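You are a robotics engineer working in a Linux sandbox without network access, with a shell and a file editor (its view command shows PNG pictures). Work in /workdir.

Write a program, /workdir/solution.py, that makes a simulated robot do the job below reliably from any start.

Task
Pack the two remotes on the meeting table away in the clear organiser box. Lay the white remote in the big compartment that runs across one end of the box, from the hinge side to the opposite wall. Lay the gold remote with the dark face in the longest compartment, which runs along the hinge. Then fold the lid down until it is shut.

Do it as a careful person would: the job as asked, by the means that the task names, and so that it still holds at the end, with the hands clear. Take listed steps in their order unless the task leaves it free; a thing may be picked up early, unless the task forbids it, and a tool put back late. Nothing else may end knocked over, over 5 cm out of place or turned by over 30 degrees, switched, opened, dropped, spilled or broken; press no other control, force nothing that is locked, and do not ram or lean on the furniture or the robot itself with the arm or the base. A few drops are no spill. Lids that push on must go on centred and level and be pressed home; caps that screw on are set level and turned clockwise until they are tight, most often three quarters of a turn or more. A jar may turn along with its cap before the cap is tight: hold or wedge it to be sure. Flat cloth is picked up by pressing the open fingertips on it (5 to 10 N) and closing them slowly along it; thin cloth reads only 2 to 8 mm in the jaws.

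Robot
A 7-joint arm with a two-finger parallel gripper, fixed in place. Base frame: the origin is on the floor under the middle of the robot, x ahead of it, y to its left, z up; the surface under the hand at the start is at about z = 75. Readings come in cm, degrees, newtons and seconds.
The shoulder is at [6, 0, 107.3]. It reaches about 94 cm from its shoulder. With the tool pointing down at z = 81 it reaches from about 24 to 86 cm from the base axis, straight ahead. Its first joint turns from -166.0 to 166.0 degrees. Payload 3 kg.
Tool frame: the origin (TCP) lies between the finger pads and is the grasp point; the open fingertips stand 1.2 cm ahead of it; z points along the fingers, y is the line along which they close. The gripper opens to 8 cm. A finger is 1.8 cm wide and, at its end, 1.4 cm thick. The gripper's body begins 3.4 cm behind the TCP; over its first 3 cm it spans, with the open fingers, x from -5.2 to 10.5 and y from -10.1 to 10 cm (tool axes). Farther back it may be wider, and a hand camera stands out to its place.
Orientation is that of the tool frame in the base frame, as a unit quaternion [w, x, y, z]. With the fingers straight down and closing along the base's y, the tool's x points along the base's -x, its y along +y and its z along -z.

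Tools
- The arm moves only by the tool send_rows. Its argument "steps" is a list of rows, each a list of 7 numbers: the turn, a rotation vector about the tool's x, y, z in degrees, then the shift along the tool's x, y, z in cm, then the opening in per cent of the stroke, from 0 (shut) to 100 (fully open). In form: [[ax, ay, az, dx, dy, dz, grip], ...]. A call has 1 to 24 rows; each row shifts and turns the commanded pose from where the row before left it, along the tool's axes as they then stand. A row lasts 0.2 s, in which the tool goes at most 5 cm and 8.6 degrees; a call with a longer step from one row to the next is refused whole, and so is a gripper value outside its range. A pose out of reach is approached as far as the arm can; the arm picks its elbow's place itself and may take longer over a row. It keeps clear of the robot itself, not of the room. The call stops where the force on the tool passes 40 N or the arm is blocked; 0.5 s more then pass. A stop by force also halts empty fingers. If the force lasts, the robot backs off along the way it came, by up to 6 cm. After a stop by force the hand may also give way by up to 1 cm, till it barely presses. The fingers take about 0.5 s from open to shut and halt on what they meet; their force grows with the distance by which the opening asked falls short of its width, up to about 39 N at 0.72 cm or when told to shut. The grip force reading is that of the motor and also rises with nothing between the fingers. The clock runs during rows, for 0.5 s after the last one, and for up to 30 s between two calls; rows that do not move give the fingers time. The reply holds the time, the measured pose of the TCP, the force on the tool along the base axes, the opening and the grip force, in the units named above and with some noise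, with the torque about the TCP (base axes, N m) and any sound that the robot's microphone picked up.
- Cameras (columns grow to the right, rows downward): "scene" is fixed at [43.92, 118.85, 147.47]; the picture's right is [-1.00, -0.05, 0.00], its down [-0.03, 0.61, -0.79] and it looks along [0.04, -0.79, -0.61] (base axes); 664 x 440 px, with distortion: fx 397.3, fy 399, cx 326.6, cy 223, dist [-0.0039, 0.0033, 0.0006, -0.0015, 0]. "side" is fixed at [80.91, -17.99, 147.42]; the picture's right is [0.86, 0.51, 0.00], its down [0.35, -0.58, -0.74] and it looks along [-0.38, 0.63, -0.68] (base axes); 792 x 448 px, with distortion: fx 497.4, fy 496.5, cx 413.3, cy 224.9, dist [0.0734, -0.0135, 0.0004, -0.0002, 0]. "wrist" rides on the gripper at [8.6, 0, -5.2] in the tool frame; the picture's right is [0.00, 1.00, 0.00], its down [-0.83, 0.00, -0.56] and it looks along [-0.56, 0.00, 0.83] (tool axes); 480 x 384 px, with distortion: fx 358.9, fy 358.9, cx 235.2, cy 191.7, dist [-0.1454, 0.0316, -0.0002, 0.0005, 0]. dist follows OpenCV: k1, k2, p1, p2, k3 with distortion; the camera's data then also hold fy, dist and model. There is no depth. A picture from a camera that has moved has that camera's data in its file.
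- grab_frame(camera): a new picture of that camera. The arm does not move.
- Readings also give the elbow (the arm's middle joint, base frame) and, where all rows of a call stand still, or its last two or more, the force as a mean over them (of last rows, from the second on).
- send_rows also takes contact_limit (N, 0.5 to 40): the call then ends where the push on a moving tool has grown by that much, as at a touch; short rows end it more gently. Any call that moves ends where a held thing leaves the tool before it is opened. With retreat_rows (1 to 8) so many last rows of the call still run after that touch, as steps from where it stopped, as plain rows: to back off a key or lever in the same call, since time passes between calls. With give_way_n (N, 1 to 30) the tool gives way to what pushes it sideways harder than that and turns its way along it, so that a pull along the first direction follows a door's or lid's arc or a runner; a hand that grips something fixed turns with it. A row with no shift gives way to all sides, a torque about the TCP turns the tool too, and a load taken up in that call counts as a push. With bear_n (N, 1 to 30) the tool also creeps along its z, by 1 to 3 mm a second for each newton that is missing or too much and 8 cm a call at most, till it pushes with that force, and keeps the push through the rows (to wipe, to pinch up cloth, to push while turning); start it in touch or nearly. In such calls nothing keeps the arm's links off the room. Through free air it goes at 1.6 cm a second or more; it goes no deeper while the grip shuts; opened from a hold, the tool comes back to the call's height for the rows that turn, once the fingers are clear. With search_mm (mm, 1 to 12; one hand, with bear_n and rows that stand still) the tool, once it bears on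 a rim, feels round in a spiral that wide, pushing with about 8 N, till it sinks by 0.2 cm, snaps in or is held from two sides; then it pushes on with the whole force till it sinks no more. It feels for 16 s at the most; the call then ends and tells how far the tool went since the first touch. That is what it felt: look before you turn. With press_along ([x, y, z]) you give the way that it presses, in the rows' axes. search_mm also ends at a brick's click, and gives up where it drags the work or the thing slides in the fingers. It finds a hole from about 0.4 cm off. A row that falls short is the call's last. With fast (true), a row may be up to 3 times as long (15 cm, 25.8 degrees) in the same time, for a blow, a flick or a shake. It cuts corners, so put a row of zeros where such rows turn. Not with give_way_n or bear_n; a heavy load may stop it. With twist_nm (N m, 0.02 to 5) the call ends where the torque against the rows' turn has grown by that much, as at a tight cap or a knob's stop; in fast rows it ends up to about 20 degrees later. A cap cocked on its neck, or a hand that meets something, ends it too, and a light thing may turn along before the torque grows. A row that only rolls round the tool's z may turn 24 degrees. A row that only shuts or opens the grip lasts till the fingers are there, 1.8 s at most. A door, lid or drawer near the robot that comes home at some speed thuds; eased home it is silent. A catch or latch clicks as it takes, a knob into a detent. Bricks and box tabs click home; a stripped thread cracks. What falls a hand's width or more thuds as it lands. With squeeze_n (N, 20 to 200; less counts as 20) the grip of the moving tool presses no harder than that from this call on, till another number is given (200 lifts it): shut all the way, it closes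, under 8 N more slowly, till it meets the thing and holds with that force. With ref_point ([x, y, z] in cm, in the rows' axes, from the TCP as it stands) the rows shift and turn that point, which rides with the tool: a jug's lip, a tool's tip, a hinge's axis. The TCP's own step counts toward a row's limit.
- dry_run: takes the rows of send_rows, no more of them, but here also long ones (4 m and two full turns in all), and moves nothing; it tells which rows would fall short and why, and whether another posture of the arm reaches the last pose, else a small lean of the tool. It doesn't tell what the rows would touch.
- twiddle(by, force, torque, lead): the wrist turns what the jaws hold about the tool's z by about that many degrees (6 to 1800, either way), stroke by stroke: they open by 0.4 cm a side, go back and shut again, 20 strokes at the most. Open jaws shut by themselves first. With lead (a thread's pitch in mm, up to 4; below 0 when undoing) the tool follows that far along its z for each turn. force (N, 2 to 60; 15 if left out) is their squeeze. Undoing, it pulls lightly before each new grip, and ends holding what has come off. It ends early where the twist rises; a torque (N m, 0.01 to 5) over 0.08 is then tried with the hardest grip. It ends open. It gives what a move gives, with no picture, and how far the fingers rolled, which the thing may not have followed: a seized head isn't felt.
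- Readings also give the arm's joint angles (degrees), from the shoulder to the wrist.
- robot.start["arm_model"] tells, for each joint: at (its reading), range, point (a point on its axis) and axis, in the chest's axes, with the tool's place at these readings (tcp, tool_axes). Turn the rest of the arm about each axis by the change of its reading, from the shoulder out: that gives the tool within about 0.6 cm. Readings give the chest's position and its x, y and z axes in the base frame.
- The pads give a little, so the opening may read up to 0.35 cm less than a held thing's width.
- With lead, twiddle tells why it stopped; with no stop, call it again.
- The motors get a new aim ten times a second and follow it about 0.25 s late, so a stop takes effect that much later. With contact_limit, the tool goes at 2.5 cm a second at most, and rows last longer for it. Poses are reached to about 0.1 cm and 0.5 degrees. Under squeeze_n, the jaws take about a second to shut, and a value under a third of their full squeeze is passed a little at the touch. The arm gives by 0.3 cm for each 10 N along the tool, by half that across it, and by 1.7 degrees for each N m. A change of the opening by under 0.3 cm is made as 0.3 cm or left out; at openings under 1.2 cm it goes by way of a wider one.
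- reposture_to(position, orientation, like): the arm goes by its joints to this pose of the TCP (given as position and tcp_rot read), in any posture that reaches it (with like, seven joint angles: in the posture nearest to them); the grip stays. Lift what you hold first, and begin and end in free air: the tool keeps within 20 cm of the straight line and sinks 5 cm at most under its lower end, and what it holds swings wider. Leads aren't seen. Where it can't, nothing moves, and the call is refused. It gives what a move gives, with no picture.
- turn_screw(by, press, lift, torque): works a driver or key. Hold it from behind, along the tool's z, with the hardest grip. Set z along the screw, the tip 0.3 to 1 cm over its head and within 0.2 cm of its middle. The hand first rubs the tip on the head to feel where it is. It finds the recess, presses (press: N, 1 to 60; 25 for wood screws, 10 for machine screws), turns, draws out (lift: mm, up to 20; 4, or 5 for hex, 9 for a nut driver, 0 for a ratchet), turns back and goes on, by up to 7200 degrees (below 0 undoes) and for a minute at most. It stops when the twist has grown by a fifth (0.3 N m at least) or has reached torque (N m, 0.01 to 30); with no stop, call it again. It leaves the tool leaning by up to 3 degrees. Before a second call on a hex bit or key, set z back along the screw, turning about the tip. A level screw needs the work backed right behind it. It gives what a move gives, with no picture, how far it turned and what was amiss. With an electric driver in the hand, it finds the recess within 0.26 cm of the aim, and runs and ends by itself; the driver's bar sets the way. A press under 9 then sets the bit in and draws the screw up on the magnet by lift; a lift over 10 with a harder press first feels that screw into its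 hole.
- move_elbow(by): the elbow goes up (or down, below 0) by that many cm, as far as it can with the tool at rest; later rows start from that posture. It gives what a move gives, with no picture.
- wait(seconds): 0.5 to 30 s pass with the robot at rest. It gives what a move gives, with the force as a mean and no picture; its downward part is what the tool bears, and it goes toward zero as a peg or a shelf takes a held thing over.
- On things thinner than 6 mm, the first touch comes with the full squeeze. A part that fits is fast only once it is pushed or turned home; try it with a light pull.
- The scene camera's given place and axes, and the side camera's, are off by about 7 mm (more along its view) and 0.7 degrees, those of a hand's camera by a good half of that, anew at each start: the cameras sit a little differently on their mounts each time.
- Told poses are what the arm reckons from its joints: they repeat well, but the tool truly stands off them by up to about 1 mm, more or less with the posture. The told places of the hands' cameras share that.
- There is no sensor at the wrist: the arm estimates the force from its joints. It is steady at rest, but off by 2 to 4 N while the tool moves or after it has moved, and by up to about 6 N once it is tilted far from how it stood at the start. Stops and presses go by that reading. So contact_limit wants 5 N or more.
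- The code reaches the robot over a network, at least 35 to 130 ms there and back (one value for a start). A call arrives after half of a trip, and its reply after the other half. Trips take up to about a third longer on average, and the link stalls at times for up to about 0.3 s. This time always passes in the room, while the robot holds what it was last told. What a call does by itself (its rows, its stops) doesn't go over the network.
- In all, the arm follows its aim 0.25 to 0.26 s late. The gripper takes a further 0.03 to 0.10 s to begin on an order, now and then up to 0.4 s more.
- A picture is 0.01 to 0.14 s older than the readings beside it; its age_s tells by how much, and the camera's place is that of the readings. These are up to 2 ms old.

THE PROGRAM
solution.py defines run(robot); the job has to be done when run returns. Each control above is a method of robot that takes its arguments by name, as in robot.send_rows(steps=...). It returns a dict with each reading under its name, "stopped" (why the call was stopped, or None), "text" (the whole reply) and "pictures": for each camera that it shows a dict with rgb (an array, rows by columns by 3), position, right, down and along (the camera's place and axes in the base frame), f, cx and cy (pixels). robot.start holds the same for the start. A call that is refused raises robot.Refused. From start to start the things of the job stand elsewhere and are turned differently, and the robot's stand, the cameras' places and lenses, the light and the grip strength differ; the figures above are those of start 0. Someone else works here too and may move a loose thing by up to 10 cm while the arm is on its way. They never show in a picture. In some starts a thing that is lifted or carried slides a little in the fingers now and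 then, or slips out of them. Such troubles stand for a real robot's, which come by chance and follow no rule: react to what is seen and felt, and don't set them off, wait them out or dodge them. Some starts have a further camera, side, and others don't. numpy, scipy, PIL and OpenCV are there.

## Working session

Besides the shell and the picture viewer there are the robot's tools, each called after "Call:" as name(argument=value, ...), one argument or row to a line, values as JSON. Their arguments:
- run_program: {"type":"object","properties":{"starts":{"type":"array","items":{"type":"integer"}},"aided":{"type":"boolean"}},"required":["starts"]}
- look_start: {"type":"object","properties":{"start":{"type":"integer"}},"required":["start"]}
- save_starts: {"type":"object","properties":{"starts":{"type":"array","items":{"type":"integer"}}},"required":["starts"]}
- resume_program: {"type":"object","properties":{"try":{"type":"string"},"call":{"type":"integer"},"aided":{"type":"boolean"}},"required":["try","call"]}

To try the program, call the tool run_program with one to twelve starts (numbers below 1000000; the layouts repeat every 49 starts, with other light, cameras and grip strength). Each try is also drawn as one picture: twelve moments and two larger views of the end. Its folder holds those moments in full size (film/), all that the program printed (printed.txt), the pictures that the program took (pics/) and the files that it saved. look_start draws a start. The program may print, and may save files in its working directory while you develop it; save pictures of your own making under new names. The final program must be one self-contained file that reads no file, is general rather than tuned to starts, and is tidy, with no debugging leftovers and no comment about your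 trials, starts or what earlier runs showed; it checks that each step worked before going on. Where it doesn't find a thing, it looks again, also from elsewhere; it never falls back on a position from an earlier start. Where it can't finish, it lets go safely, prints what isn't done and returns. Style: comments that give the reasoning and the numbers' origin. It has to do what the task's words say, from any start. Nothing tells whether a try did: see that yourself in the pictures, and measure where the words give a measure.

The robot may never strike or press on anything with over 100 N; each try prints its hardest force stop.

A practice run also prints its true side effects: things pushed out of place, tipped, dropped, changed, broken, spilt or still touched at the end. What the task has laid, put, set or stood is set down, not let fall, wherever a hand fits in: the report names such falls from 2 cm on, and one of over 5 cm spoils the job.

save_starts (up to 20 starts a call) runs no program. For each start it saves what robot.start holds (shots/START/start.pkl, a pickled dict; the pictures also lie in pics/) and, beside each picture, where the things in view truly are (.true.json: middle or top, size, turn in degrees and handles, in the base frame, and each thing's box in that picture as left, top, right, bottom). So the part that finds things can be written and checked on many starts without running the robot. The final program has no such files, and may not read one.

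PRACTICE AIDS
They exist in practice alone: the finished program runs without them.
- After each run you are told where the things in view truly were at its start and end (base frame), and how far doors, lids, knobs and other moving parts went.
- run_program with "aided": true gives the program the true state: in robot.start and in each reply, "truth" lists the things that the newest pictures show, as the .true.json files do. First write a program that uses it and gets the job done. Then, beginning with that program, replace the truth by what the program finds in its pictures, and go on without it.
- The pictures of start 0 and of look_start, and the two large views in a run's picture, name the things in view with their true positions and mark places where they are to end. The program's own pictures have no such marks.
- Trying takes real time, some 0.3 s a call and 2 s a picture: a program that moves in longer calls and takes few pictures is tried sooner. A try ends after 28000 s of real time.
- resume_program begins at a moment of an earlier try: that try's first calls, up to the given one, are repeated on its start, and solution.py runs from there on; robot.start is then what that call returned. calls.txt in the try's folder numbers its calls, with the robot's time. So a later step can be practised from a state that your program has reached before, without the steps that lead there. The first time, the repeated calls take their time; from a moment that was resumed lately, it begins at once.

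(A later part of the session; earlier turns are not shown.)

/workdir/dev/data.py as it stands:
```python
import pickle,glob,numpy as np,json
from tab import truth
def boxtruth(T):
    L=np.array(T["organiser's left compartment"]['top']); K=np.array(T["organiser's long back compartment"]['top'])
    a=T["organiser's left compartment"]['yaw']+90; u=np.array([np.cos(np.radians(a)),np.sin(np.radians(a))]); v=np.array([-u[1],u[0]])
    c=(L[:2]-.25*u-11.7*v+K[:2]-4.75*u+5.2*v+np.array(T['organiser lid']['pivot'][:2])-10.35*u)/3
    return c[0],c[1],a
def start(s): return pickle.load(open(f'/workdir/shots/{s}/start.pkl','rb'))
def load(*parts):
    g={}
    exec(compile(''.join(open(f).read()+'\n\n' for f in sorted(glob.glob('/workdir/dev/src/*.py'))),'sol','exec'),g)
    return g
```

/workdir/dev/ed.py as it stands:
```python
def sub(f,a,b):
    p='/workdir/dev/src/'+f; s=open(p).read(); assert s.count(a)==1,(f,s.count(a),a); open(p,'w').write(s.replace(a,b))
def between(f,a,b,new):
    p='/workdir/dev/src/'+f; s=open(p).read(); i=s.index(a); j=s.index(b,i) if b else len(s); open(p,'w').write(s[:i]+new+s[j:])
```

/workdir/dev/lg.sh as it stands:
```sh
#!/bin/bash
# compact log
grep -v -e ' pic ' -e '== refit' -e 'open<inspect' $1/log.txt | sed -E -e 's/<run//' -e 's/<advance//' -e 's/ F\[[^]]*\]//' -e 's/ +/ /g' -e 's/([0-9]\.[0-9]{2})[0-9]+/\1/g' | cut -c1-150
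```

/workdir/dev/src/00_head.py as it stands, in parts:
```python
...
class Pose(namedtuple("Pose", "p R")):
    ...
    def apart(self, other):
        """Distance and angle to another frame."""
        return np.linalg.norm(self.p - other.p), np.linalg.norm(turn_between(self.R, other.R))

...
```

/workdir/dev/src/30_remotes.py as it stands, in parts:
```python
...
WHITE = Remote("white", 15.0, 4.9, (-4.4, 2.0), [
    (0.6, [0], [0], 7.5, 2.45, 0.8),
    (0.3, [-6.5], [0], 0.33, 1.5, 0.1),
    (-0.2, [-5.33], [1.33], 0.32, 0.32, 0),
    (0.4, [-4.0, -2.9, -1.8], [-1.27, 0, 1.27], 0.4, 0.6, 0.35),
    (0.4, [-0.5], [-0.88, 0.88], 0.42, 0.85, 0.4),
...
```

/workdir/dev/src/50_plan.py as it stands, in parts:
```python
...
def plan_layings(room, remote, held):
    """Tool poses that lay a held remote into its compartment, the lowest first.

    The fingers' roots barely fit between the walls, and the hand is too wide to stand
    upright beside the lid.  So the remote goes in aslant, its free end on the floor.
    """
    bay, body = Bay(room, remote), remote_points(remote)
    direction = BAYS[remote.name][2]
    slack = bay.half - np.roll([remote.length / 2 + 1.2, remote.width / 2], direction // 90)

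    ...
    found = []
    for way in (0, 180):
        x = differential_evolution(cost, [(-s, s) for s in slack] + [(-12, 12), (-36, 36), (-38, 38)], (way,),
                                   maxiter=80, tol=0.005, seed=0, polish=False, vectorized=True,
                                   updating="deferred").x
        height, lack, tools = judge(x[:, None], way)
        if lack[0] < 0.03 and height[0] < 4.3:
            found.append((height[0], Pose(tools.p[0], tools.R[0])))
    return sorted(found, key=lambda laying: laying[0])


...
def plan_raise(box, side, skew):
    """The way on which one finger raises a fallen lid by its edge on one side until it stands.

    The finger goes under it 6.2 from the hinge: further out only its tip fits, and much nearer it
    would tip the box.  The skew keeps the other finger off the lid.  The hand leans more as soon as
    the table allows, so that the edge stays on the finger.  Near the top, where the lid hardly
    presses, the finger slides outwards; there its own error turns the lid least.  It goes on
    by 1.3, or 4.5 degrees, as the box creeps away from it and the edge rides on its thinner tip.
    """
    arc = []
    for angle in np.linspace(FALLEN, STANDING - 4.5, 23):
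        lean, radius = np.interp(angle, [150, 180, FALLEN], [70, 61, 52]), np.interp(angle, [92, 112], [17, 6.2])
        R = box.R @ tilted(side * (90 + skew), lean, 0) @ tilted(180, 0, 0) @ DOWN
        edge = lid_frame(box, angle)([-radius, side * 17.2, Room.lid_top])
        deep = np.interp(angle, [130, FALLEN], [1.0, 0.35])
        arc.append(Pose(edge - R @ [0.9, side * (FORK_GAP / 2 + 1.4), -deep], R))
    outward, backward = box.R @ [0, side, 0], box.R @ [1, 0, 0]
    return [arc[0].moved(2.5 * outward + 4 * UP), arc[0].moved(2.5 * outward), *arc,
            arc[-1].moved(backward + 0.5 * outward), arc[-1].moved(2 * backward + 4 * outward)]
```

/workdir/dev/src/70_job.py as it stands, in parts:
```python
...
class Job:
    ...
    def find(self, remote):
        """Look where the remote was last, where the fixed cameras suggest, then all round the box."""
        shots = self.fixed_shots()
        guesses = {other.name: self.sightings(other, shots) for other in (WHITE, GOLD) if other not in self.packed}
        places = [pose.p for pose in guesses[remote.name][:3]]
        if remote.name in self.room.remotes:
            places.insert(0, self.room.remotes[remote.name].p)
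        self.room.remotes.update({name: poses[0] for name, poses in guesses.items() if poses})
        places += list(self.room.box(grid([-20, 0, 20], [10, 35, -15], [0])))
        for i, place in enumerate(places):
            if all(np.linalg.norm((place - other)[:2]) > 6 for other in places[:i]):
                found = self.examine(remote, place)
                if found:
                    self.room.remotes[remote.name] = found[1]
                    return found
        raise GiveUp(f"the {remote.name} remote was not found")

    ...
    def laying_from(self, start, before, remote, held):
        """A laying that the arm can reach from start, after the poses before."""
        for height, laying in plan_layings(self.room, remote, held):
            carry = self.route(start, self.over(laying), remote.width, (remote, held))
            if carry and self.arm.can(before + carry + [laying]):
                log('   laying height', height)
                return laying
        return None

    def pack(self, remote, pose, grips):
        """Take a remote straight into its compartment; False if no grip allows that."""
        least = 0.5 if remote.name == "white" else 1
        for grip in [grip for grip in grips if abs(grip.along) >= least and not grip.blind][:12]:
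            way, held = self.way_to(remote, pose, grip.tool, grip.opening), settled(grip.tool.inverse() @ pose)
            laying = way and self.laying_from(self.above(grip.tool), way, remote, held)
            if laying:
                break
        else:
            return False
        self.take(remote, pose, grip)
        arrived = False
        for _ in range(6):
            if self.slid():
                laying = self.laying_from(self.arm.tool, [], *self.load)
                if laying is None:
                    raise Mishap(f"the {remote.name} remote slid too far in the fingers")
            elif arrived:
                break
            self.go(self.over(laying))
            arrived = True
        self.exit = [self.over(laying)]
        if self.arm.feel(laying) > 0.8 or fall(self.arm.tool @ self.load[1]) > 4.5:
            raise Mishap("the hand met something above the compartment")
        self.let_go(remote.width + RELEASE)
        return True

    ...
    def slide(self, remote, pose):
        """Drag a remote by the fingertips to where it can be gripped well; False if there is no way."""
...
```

```bash
cd /workdir/dev; ./lg.sh ../runs/041_start37 | sed -n 15,75p
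```

```text
 hold -12 36.89 [-3.5 27.74 -6.68 78.28 57.09 76.38 80.39] [ 0.79 -0. -0.62]
#15 t398.0 reposture<begin_swing<raise_lid<fold_lid n3 p[48.34, 20.55, 115.09] w8.01 q[9, -17, 15, 124, 5, 72, -4] 
#16 t400.8 reposture_to reposture<reposture<begin_swing<raise_lid<fold_lid n0 p[79.0, 3.65, 114.97] w8.01 q[-5, 28, -5, 78, 56, 76, 81] 
#18 t401.9 open<begin_swing<raise_lid<fold_lid n1 p[78.99, 3.66, 114.99] w5.2 q[-5, 28, -5, 78, 56, 76, 80] 
#19 t405.0 begin_swing<raise_lid<fold_lid n12 p[78.94, 3.74, 80.75] w5.2 q[-5, 54, -1, 82, 67, 58, 54] 
#20 t407.4 feel<<genexpr><raise_lid<fold_lid n9 p[78.94, 3.68, 76.6] w5.2 q[-6, 59, 0, 79, 68, 58, 52] 
#21 t409.3 feel<<genexpr><raise_lid<fold_lid n6 p[79.04, 6.25, 76.67] w5.2 q[-4, 58, 1, 80, 69, 55, 52] 
#22 t414.3 raise_lid<fold_lid n22 p[77.59, 7.19, 87.56] w5.19 q[-14, 48, 8, 89, 76, 66, 47] 
 lid 112.4 box [59.8 26.6] -3 | [-0. 11.5 76.1] 0 0 | [ 4.2 -2.4 76.1] -100 0
#23 t418.1 raise_lid<fold_lid n16 p[75.5, 7.26, 95.98] w5.2 q[-15, 36, 9, 97, 76, 68, 51] 
 lid 94.8 box [59.8 26.6] -3 | [-0. 11.5 76.1] 0 0 | [ 4.2 -2.4 76.1] -100 0
#24 t423.0 raise_lid<fold_lid n21 p[72.45, 7.51, 96.23] w5.2 q[-16, 31, 9, 105, 78, 67, 48] 
 lid 83.4 box [59.8 26.6] -3 | [-0. 11.5 76.1] 0 0 | [ 4.2 -2.4 76.1] -100 0
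#25 t424.8 raise_lid<fold_lid n6 p[74.2, 3.37, 96.16] w5.2 q[-16, 34, 5, 99, 76, 72, 50] 
#27 t430.4 go<inspect n22 p[56.81, 14.99, 107.06] w5.2 q[-2, -7, 14, 130, 26, 51, 12] 
#28 t432.8 go<inspect n9 p[48.38, 20.45, 107.0] w5.2 q[4, -14, 21, 133, 6, 60, -4] 
 met 0.79 [59.89 26.41 0. ] -3.41
 label 0.19 [ 0.18 -0. 2.58]
 lid seen 86.0
 in place white 0.88 [ 0.05 11.54 77. ]
 in place gold 0.76 [ 4.44 -2.32 77. ]
 hold 54 34.82 [ 26.06 19.7 0.29 82.7 -5.4 68.98 -58.69] [ 0. -0.17 -0.98]
#31 t438.5 reposture<begin_swing<swing_lid<fold_lid n2 p[48.4, 20.46, 115.01] w8.01 q[4, -17, 20, 124, 6, 72, -5] 
#32 t440.6 reposture_to reposture<reposture<begin_swing<swing_lid<fold_lid n0 p[69.02, 29.51, 114.99] w8.01 q[25, 20, 1, 82, -6, 69, -58] 
#34 t441.8 open<begin_swing<swing_lid<fold_lid n1 p[69.01, 29.49, 115.02] w5.2 q[25, 20, 1, 83, -6, 69, -58] 
#35 t443.0 begin_swing<swing_lid<fold_lid n3 p[68.96, 29.46, 106.25] w5.2 q[25, 22, 1, 93, -7, 57, -57] 
#36 t444.9 swing_lid<fold_lid n6 p[71.42, 29.32, 100.36] w5.2 q[24, 28, 1, 92, -8, 50, -57] 
 lid 86.4 box [59.8 26.6] -3 | [-0. 11.5 76.1] 0 0 | [ 4.2 -2.4 76.1] -100 0
#37 t450.0 swing_lid<fold_lid n22 p[56.77, 30.22, 95.94] w5.2 q[52, 10, -20, 130, -102, 26, 40] 
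 lid 43.2 box [59.5 26.5] -3 | [-0.1 11.5 76.1] 0 0 | [ 4.3 -2.4 76.1] -99 0
#38 t454.5 swing_lid<fold_lid n19 p[51.45, 30.5, 84.44] w5.2 q[57, 22, -18, 133, -116, 33, 65] 
 lid 5.7 box [59.5 26.5] -3 | [-0. 11.5 76.1] 0 0 | [ 4.3 -2.4 76.1] -99 0
#39 t459.5 swing_lid<fold_lid n22 p[48.37, 30.75, 83.15] w5.2 q[60, 21, -17, 137, -116, 36, 68] 
 lid -0.0 box [59.7 26.5] -3 | [-0. 11.5 76.1] 0 0 | [ 4.2 -2.4 76.1] -100 0
#40 t460.4 swing_lid<fold_lid n1 p[48.17, 30.67, 83.34] w5.2 q[60, 21, -17, 137, -116, 36, 68] 
#41 t462.6 reposture<untwist<inspect n8 p[48.23, 30.73, 114.97] w5.2 q[62, -21, -17, 140, -74, 44, 7] 
#42 t465.2 reposture_to reposture<reposture<untwist<inspect n0 p[42.41, 26.51, 114.98] w5.2 q[35, -20, 1, 128, 0, 72, -45] 
#44 t467.6 go<inspect n8 p[48.2, 21.11, 107.02] w5.2 q[25, -13, 2, 133, 1, 60, -1] 
 met 0.69 [59.78 26.35 0. ] -3.38
 label 0.86 [-0.01 -0. 0.06]
 lid seen 0.0
```

```bash
cd /workdir/dev; python3 - <<'P'
from ed import *
sub('50_plan.py','by 1.3, or 4.5 degrees, as','by 0.9, or 3 degrees, as')
sub('50_plan.py','STANDING - 4.5, 23','STANDING - 3, 23')
P
for d in ../runs/035_start*; do echo $d $(grep -e 'laying height' -e '   grip' -e '>>' -e '   stage' -e '   slide' $d/log.txt | sed -E 's/ +/ /g; s/([0-9]\.[0-9])[0-9]+/\1/g; s/laying height/h/; s/\[.*//' | cut -c1-50 | tr '\n' '|'); done
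```

```text
../runs/035_start27 h 1.4| grip 1.0 1.5 6.9 |>> Mishap: stopped in row 5: the held thing left t| h 1.4| grip 1.0 1.5 6.9 |>> Mishap: stopped in row 8: the held thing left t| h 2.0| grip -0.7 1.6 6.9 | h 3.8| grip -1.0 1.6 6.7 |
../runs/035_start31 h 1.5| grip -1.0 1.6 6.9 | h 1.2| h 3.9| grip -1.0 1.6 6.7 |>> Mishap: stopped in row 9: the held thing left t| h 4.0| grip 1.0 1.6 6.7 |>> Mishap: stopped in row 5: the held thing left t| h 4.0| grip 1.0 1.6 6.7 |>> Mishap: stopped in row 3: the held thing left t| h 3.9| grip 1.0 1.6 6.7 |
../runs/035_start32 h 1.5| grip -1.0 1.6 6.9 | h 4.0| grip -1.0 1.6 6.7 |
../runs/035_start33 h 1.5| grip -1.0 1.6 6.9 |>> Mishap: stopped in row 4: the held thing left t| h 1.5| grip -1.0 1.6 6.9 |>> Mishap: stopped in row 6: the held thing left t| h 1.5| grip -1.0 1.6 6.9 |>> Mishap: stopped in row 5: the held thing left t| h 1.5| grip -1.0 1.6 6.9 | h 1.5| h 3.9| grip -1.0 1.6 6.7 | h 3.8| h 3.8| h 3.8|
../runs/035_start37 h 1.5| grip 1.0 1.6 6.9 |>> Mishap: stopped in row 19: the held thing left | h 1.5| grip -1.0 1.6 6.9 |>> Mishap: stopped in row 7: the held thing left t| h 1.3| grip -1.0 1.6 6.9 | h 4.0| grip -1.0 1.6 6.7 |>> Mishap: stopped in row 6: the held thing left t| h 3.8| grip -1.0 1.1 6.7 |>> Mishap: stopped in row 4: the held thing left t| h 3.8| grip -1.0 1.1 6.7 | h 3.7|>> Giving up: the lid does not follow the hand|>> Not done: the lid is not shut|
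../runs/035_start38 h 1.7| grip -1.0 1.6 6.9 | h 3.8| grip -1.0 1.1 6.7 |
../runs/035_start39 h 3.8| grip -0.5 1.3 6.9 |>> Mishap: the white remote has slid out of sight| h 3.8| grip -0.5 1.3 6.9 |>> Mishap: the white remote has slid out of sight| h 3.8| grip -0.5 1.3 6.9 |>> Mishap: the white remote has slid out of sight| h 2.0| grip -0.7 1.6 6.9 | h 3.8| grip 1.0 1.6 6.7 |
../runs/035_start40 h 1.5| grip -1.0 1.6 6.9 | h 4.0| grip 1.0 1.6 6.7 |
../runs/035_start42 h 1.5| grip 1.0 1.6 6.9 | h 3.8| grip 1.0 1.6 6.7 |>> Mishap: stopped in row 9: the held thing left t|
../runs/035_start43 h 1.5| grip 1.0 1.6 6.9 |>> Mishap: stopped in row 5: the held thing left t| h 1.5| grip 1.0 1.6 6.9 | h 4.0| grip 1.0 1.6 6.7 |
../runs/035_start44 h 1.6| grip -1.0 1.6 6.9 | h 4.0| grip -1.0 1.6 6.7 |
../runs/035_start48 h 1.5| grip 1.0 1.6 6.9 | h 4.0| grip -1.0 1.6 6.7 |
```

```bash
cd /workdir/dev; cat t27.py | head -40; python3 t27.py 2>&1 | tail -70
```

```text
from data import *
import re,sys
from scipy.spatial.transform import Rotation
for d in sorted(sum((glob.glob(f'../runs/{n}_start*') for n in sys.argv[1:]),[])):
    L=open(d+'/log.txt').read().split('\n'); out=[]
    for i,l in enumerate(L):
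        if l.startswith('   grip'):
            n=int(re.match(r'#(\d+)',[x for x in L[:i] if ' pic ' in x][-1]).group(1)); r=pickle.load(open(f'{d}/p{n:03d}_wrist.pkl','rb'))['reading']
            w,x,y,z=r['tcp_rot']; R=Rotation.from_quat([x,y,z,w]).as_matrix()
            ev=''
            for m in L[i+1:]:
                if m.startswith('   grip') or 'let_go' in m: break
                if m.startswith('   in hand'):
                    v=[float(a) for a in re.findall(r'-?\d+\.\d*',m)]
                    if abs(v[5])>1.5 or np.hypot(v[1],v[3])>.15: ev+=f' slid({v[1]:.1f},{v[3]:.1f},{v[5]:.0f})'
                if 'left the tool' in m: ev+=' LOST:'+m.split()[2][:12]+' t%.1f'%(float(m.split()[1][1:])-r['t']); break
            out.append(f"{'W' if r['grip_width']>4.78 else 'G'} F{r['gripper_force']:.0f} z{r['position'][2]-76.8:.2f} lean{np.degrees(np.arccos(-R[2,2])):.0f}{ev}")
    print(d[8:],' | '.join(out))
```

```bash
cd /workdir/dev; ./lg.sh ../runs/035_start33 | grep -e 'in hand' -e 'go<pack' -e '  lid' -e ' lid' -e back_off -e grip | cut -c1-140 | head -70
```

```text
 lid 86.0 box [54. 53.4] 90 | [23.6 33. 75.9] -71 0 | [-21.2 19.1 75.9] -150 0
 lid 86.0 box [54. 53.4] 90 | [23.6 33. 75.9] -70 0 | [-21.2 19.1 75.9] -150 0
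 grip -1.0 1.6 6.9 [ 6.25 -0. -0.44] 
#30 t59.6 back_off<take<pack n5 p[14.95, 74.86, 81.01] w0.0 q[69, 58, 21, 70, -22, 55, -106] stopped in row 4: the held thing left the tool;
 lid 86.0 box [54. 53.4] 90 | [23.5 33.1 75.9] -71 0 | [-21.2 19.1 75.9] -150 0
 lid 86.0 box [54. 53.4] 90 | [23.5 33.1 75.9] -70 0 | [-21.2 19.1 75.9] -150 0
 grip -1.0 1.6 6.9 [ 6.14 -0. -0.41] 
#52 t104.6 back_off<take<pack n5 p[14.96, 74.91, 82.95] w4.9 q[63, 60, 31, 69, -31, 59, -102] 
 lid 86.0 box [54. 53.4] 90 | [23.5 33.1 82.5] -70 0 | [-21.2 19.1 75.9] -150 0
 in hand 0.99 [-0. 0. -0.] [-0. 0.04 -0. ]
#55 t106.9 go<pack n22 p[20.89, 59.98, 83.76] w0.0 q[48, 34, 28, 113, -25, 36, -78] stopped in row 6: the held thing left the tool; the comm
 lid 86.0 box [54. 53.4] 90 | [11.6 28.6 75.9] -86 0 | [-21.2 19.1 75.9] -150 0
 lid 86.0 box [54. 53.4] 90 | [11.5 28.6 75.9] -86 0 | [-21.2 19.1 75.9] -150 0
 grip -1.0 1.6 6.9 [ 6.16 -0. -0.37] 
#77 t151.0 back_off<take<pack n5 p[19.06, 64.55, 82.92] w0.0 q[47, 45, 36, 100, -34, 47, -85] stopped in row 5: the held thing left the tool
 lid 86.0 box [54. 53.4] 90 | [11.3 29.2 75.9] -86 0 | [-21.2 19.1 75.9] -150 0
 lid 86.0 box [54. 53.4] 90 | [11.5 29.2 75.9] -86 0 | [-21.2 19.1 75.9] -150 0
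 grip -1.0 1.6 6.9 [ 6.16 -0. -0.46] 
#100 t196.5 back_off<take<pack n5 p[18.5, 64.24, 82.91] w4.9 q[65, 38, 15, 103, -14, 41, -97] 
 lid 86.0 box [54. 53.4] 90 | [11.2 29.2 82.5] -85 0 | [-21.2 19.1 75.9] -150 0
 in hand 0.99 [0.01 0. 0.01] [0. 0.01 0. ]
#103 t201.1 go<pack n17 p[42.43, 59.09, 85.76] w4.9 q[56, 37, 1, 101, 10, 33, -40] 
 lid 86.0 box [54. 53.4] 90 | [-0.4 11.6 83.8] -180 14 | [-21.2 19.1 75.9] -150 0
 in hand 0.96 [ 0.05 0. -0.25] [-0. 2.11 -0. ]
#107 t205.4 go<pack n4 p[42.52, 58.83, 85.96] w4.9 q[58, 37, -1, 100, 10, 36, -39] 
 lid 86.0 box [54. 53.4] 90 | [-0.7 11.4 84.3] -180 12 | [-21.2 19.1 75.9] -150 0
 in hand 0.96 [-0.01 0. -0.01] [0. 0.15 0. ]
 lid 86.0 box [54. 53.4] 90 | [-0.2 11.4 77.6] -180 12 | [-21.2 19.1 75.9] -150 0
#110 t210.3 open<let_go<pack n3 p[42.51, 59.36, 79.32] w5.41 q[58, 45, 0, 97, 9, 30, -40] 
 lid 86.0 box [54.1 53.4] 90 | [-0. 11.5 76.1] -180 0 | [-21.2 19.2 75.9] -150 0
#111 t211.9 back_off<let_go<pack n5 p[42.41, 58.81, 85.77] w5.41 q[58, 37, 0, 100, 8, 35, -39] 
 lid 86.0 box [54.1 53.4] 90 | [-0. 11.5 76.1] -180 0 | [-21.2 19.2 75.9] -151 0
 grip -1.0 1.6 6.7 [ 5.54 -0. -0.36] 
#131 t240.8 back_off<take<pack n5 p[32.06, 37.16, 82.88] w4.66 q[74, 13, -17, 146, 11, 22, -72] 
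 lid 86.0 box [54.1 53.4] 90 | [-0. 11.5 76.1] -180 0 | [-21.2 19.2 82.4] -151 0
 in hand 0.99 [0.01 0. 0.02] [-0. -0.06 -0. ]
#134 t245.3 go<pack n16 p[54.78, 56.37, 89.59] w4.66 q[44, 46, -3, 80, 50, 59, -155] 
 lid 86.0 box [54.1 53.4] 90 | [-0. 11.5 76.1] -180 0 | [ 3.4 -5.2 85.9] -108 46
 in hand 0.16 [-0.16 0. 0.26] [ 0. -8.65 0. ]
 in hand 0.00 [1.12 0. 2.55] [ -0. -30.44 -0. ]
 in hand 0.81 [ 0.21 0. -0.83] [-0. 7.57 -0. ]
#138 t250.1 go<pack n7 p[51.8, 56.51, 89.34] w4.66 q[51, 38, -5, 94, 52, 43, -157] 
 lid 86.0 box [54.1 53.4] 90 | [-0. 11.5 76.1] -180 0 | [ 3. -2.8 86.4] -109 40
 in hand 0.88 [-0.1 0. -0.19] [0. 1.3 0. ]
#142 t258.2 go<pack n22 p[60.08, 43.9, 90.01] w4.66 q[53, 33, -18, 105, 64, 35, -61] 
 lid 86.0 box [54.1 53.4] 90 | [-0. 11.5 76.1] -180 0 | [-12.3 -2.6 86.2] 144 40
#143 t260.6 go<pack n9 p[67.28, 56.36, 89.36] w4.66 q[57, 56, -23, 71, 60, 37, -8] 
 lid 86.0 box [54.1 53.4] 90 | [-0. 11.5 76.1] -180 0 | [ 2.9 -8.1 86.5] 108 39
 in hand 0.90 [0.09 0. 0.18] [-0. -1.46 -0. ]
#147 t264.6 go<pack n3 p[66.25, 56.58, 89.31] w4.66 q[59, 55, -24, 73, 61, 35, -10] 
 lid 86.0 box [54.1 53.4] 90 | [-0. 11.5 76.1] -180 0 | [ 3.1 -7.2 86.4] 109 39
 in hand 0.90 [0.01 0. 0.02] [0. 0.06 0. ]
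 lid 86.0 box [54.1 53.4] 90 | [-0. 11.5 76.1] -180 0 | [ 3.5 -7.3 80. ] 109 39
#150 t269.5 open<let_go<pack n3 p[66.38, 57.0, 82.83] w5.25 q[56, 62, -20, 68, 63, 32, -12] 
 lid 86.0 box [54.1 53.4] 90 | [-0. 11.5 76.1] -180 0 | [ 4. -8.2 76.1] 96 0
#151 t271.1 back_off<let_go<pack n5 p[66.38, 56.48, 89.29] w5.25 q[59, 55, -24, 73, 61, 35, -10] 
 lid 42.4 box [54.1 53.4] 90 | [-0. 11.5 76.1] -180 0 | [ 4. -8.2 76.1] 96 0
 lid 4.8 box [54.1 53.5] 90 | [-0.1 11.5 76.1] -180 0 | [ 3.9 -8.2 76.1] 96 0
 lid -0.0 box [54.1 53.5] 90 | [-0.1 11.5 76.1] -180 0 | [ 3.9 -8.2 76.1] 96 0
```

```bash
cd /workdir/dev; python3 t27.py 026 027 028 034 035 2>&1 | tail -70
```

```text
/workdir/dev/t27.py:17: RuntimeWarning: invalid value encountered in arccos
  out.append(f"{'W' if r['grip_width']>4.78 else 'G'} F{r['gripper_force']:.0f} z{r['position'][2]-76.8:.2f} lean{np.degrees(np.arccos(-R[2,2])):.0f}{ev}")
026_start0 W F39 z0.17 lean28 | G F39 z-0.22 lean0
026_start12 W F29 z-0.11 lean0 | G F29 z-0.18 lean0
026_start16 W F28 z0.17 lean28 | W F28 z-0.12 lean10 | G F27 z-0.20 lean0
026_start24 W F24 z0.06 lean28 | W F24 z0.00 lean20 LOST:go<pack<adva t3.2 | W F24 z0.00 lean20 LOST:back_off<tak t1.7 | W F24 z0.05 lean20 | G F24 z-0.10 lean0
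026_start3 W F27 z0.11 lean28 slid(-0.0,-0.5,-4) | G F27 z-0.25 lean0
026_start36 
026_start46 W F25 z0.08 lean20 | W F25 z-0.27 lean0 | G F25 z-0.20 lean0
026_start9 
027_start36 W F36 z0.05 lean20 | W F36 z-0.01 lean20 | G F36 z0.08 lean20
027_start53 W F24 z-0.25 lean0 | G F24 z-0.30 lean0
027_start56 W F40 z-0.05 lean20 | G F39 z-0.10 lean0
027_start59 W F38 z-0.12 lean0 | G F36 z-0.20 lean0
027_start66 W F25 z-0.06 lean10 | G F25 z-0.17 lean0
027_start68 W F32 z0.02 lean28 slid(0.0,0.0,3) | G F31 z-0.15 lean0
027_start70 W F24 z0.04 lean10 LOST:go<pack<adva t4.1 | W F24 z-0.23 lean0 LOST:back_off<tak t2.0 | W F24 z-0.23 lean0 | G F24 z-0.20 lean0
027_start83 W F41 z-0.31 lean0 | G F41 z-0.16 lean0
027_start9 W F32 z-0.19 lean0 | G F32 z-0.28 lean0 LOST:go<pack<adva t4.5 | G F32 z-0.14 lean0 LOST:back_off<tak t1.6 | G F32 z-0.24 lean0 slid(0.1,-0.5,4)
027_start90 W F25 z-0.23 lean0 slid(-0.0,-0.4,-3) LOST:go<pack<adva t6.4 | W F25 z0.17 lean20
027_start94 W F40 z-0.26 lean0 | G F40 z-0.22 lean0
027_start96 W F20 z-0.32 lean0 LOST:back_off<tak t1.5 | W F20 z-0.21 leannan | G F20 z-0.14 lean0 LOST:back_off<tak t1.3 | G F20 z-0.23 lean0
028_start0 G F39 z0.05 lean35 LOST:slow<back_of t1.7
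034_start11 W F26 z0.14 lean29 | W F26 z-0.05 lean35 | W F26 z-0.42 lean0 | G F26 z-0.41 lean0
034_start13 G F27 z-0.03 lean35 | W F27 z-0.44 lean0 | G F27 z-0.33 lean0 | G F28 z0.00 lean35 | G F27 z-0.44 lean0
034_start14 W F35 z-0.32 lean10 | G F35 z-0.38 lean0
034_start18 W F26 z-0.13 lean28 | G F26 z-0.28 lean10
034_start22 W F23 z-0.41 lean0 | G F22 z-0.37 lean0 LOST:back_off<tak t1.7 | G F23 z-0.37 lean0 slid(0.1,-0.2,2)
034_start23 G F43 z-0.09 lean35 | W F43 z-0.39 lean0 | G F43 z-0.14 lean35 | G F43 z-0.37 lean0
035_start27 W F39 z-0.24 lean20 LOST:back_off<tak t1.7 | W F39 z-0.10 lean20 LOST:go<pack<adva t4.4 | W F40 z-0.22 lean20 | G F39 z-0.06 lean28
035_start31 W F39 z-0.36 lean0 slid(0.1,-1.0,22) slid(-0.0,2.0,-21) slid(0.1,-0.9,5) | G F39 z-0.45 lean0 LOST:go<pack<adva t5.2 | G F39 z-0.37 lean0 LOST:back_off<tak t1.8 | G F39 z-0.42 lean0 LOST:go<pack<adva t3.8 | G F39 z-0.38 lean0
035_start32 W F29 z-0.44 lean0 | G F30 z-0.41 lean0
035_start33 W F27 z-0.42 lean0 LOST:back_off<tak t1.4 | W F27 z-0.43 lean0 LOST:go<pack<adva t4.0 | W F28 z-0.40 lean0 LOST:back_off<tak t1.9 | W F27 z-0.44 lean0 slid(0.1,-0.2,2) | G F27 z-0.36 lean0 slid(-0.2,0.3,-9) slid(1.1,2.5,-30) slid(0.2,-0.8,8) slid(-0.1,-0.2,1) slid(0.1,0.2,-1)
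035_start37 W F30 z-0.38 lean0 LOST:go<pack<adva t6.7 | W F29 z0.45 lean22 LOST:go<pack<adva t4.3 | W F30 z5.40 lean13 | G F30 z-0.36 lean0 LOST:go<pack<adva t4.2 | G F31 z-0.06 lean6 LOST:go<pack<adva t3.8 | G F30 z-0.08 lean6 slid(0.1,-0.4,2)
035_start38 W F43 z-0.15 lean20 | G F43 z-0.01 lean6
035_start39 W F27 z0.02 lean20 slid(0.9,0.2,-2) slid(0.4,0.6,-9) slid(0.3,-0.5,11) slid(-0.2,1.1,-22) slid(0.3,-0.5,19) | W F27 z0.04 lean20 slid(0.8,0.2,-2) slid(0.3,0.5,-9) slid(0.6,-0.4,10) slid(-0.2,1.1,-22) slid(0.2,-0.6,19) | W F27 z0.12 lean20 slid(0.9,0.3,-1) slid(0.4,0.4,-5) slid(1.6,-0.1,6) slid(-0.5,1.2,-27) slid(0.3,-0.6,20) | W F27 z-0.19 lean20 | G F27 z-0.28 lean10
035_start40 W F44 z-0.41 lean0 | G F44 z-0.40 lean0
035_start42 W F38 z-0.40 lean0 | G F38 z-0.21 lean10 LOST:go<pack<adva t4.4
035_start43 W F21 z-0.48 lean0 LOST:back_off<tak t1.3 | W F21 z-0.35 lean0 | G F21 z-0.43 lean0
035_start44 W F37 z-0.34 lean10 | G F37 z-0.35 lean0
035_start48 W F30 z-0.42 lean0 | G F30 z-0.36 lean0
```

```bash
cd /workdir/dev; ls ../runs/035_start42 | grep -v pkl; ./lg.sh ../runs/035_start42 | grep -A12 'held thing' | cut -c1-150; python3 - <<'P'
from ed import *
sub('70_job.py','''        least = 0.5 if remote.name == "white" else 1
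        for grip in [grip for grip in grips if abs(grip.along) >= least and not grip.blind][:12]:
''','''        least = 0.75 if remote is WHITE else 1  # held nearer its middle, it could not be laid as low
        # A hand that leans over the remote has its camera too close to it to see it slide.
        for grip in [grip for grip in grips if abs(grip.along) >= least and grip.lean > -15 and not grip.blind][:12]:
''')
sub('70_job.py','''        """A laying that the arm can reach from start, after the poses before."""
        for height, laying in plan_layings(self.room, remote, held):
''','''        """A laying that the arm can reach from start, after the poses before; a half turn of the
        hand is worth 0.4 of height."""
        layings = plan_layings(self.room, remote, held)
        for height, laying in sorted(layings, key=lambda entry: entry[0] + 0.4 * start.apart(entry[1])[1] / 180):
''')
sub('50_plan.py','''    return sorted(found, key=lambda laying: laying[0])''','''    return found''')
sub('50_plan.py','''"""Tool poses that lay a held remote into its compartment, the lowest first.''','''"""The lowest laying of a held remote into its compartment either way round, as (fall, tool pose).''')
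P
./build.sh
```

```text
calls.txt
film
film.png
log.txt
pics
printed.txt
solution.py
#60 t102.8 go<pack n9 p[53.92, 56.36, 89.18] w0.0 q[19, 43, 32, 104, -11, 11, 34] stopped in row 9: the held thing left the tool; the commanded pose i
 lid 86.0 box [44. 53.4] 90 | [ 0.1 11.5 76.1] 1 0 | [ 6.4 -2.6 76.3] 95 180
>> Mishap: stopped in row 9: the held thing left the tool; the commanded pose is now the measured one
#61 t103.5 open<recover n1 p[53.92, 56.36, 89.17] w0.0 q[19, 43, 32, 104, -11, 11, 34] 
#63 t106.5 go<inspect n11 p[36.91, 42.75, 106.99] w0.0 q[1, -5, 52, 123, 5, 61, -4] 
 met 0.82 [43.95 53.55 0. ] 89.73
 label 0.11 [1.67 0. 6.22]
 in place white 0.87 [ 0.17 11.49 77. ]
 in place gold 0.40 [ -6.04 -12.74 77. ]
#69 t118.3 looks_at<examine<find n3 p[43.84, 49.43, 107.08] w7.96 q[8, 19, 50, 101, -16, 67, 10] 
 examine gold 0.39 [ -6.52 -12.49 76.8 ]
#72 t123.3 looks_at<examine<find n14 p[53.5, 49.42, 106.9] w7.96 q[5, 37, 56, 83, -31, 76, -65] 
 examine free gold 0.74 (array([ 6.24, -2.63, 77.37]), array([-0.02, -0.07, 1. ])) BACK
 hold Hold(lean=54, v=-3.6, side=1) 46.98 54 10 [ 64.07 34.42 -14.66 60.7 14.58 78.01 50.66]
#74 t149.7 reposture<swing_lid n3 p[53.49, 49.39, 115.04] w7.96 q[8, 35, 56, 72, -29, 87, -67] 
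1662 lines
```

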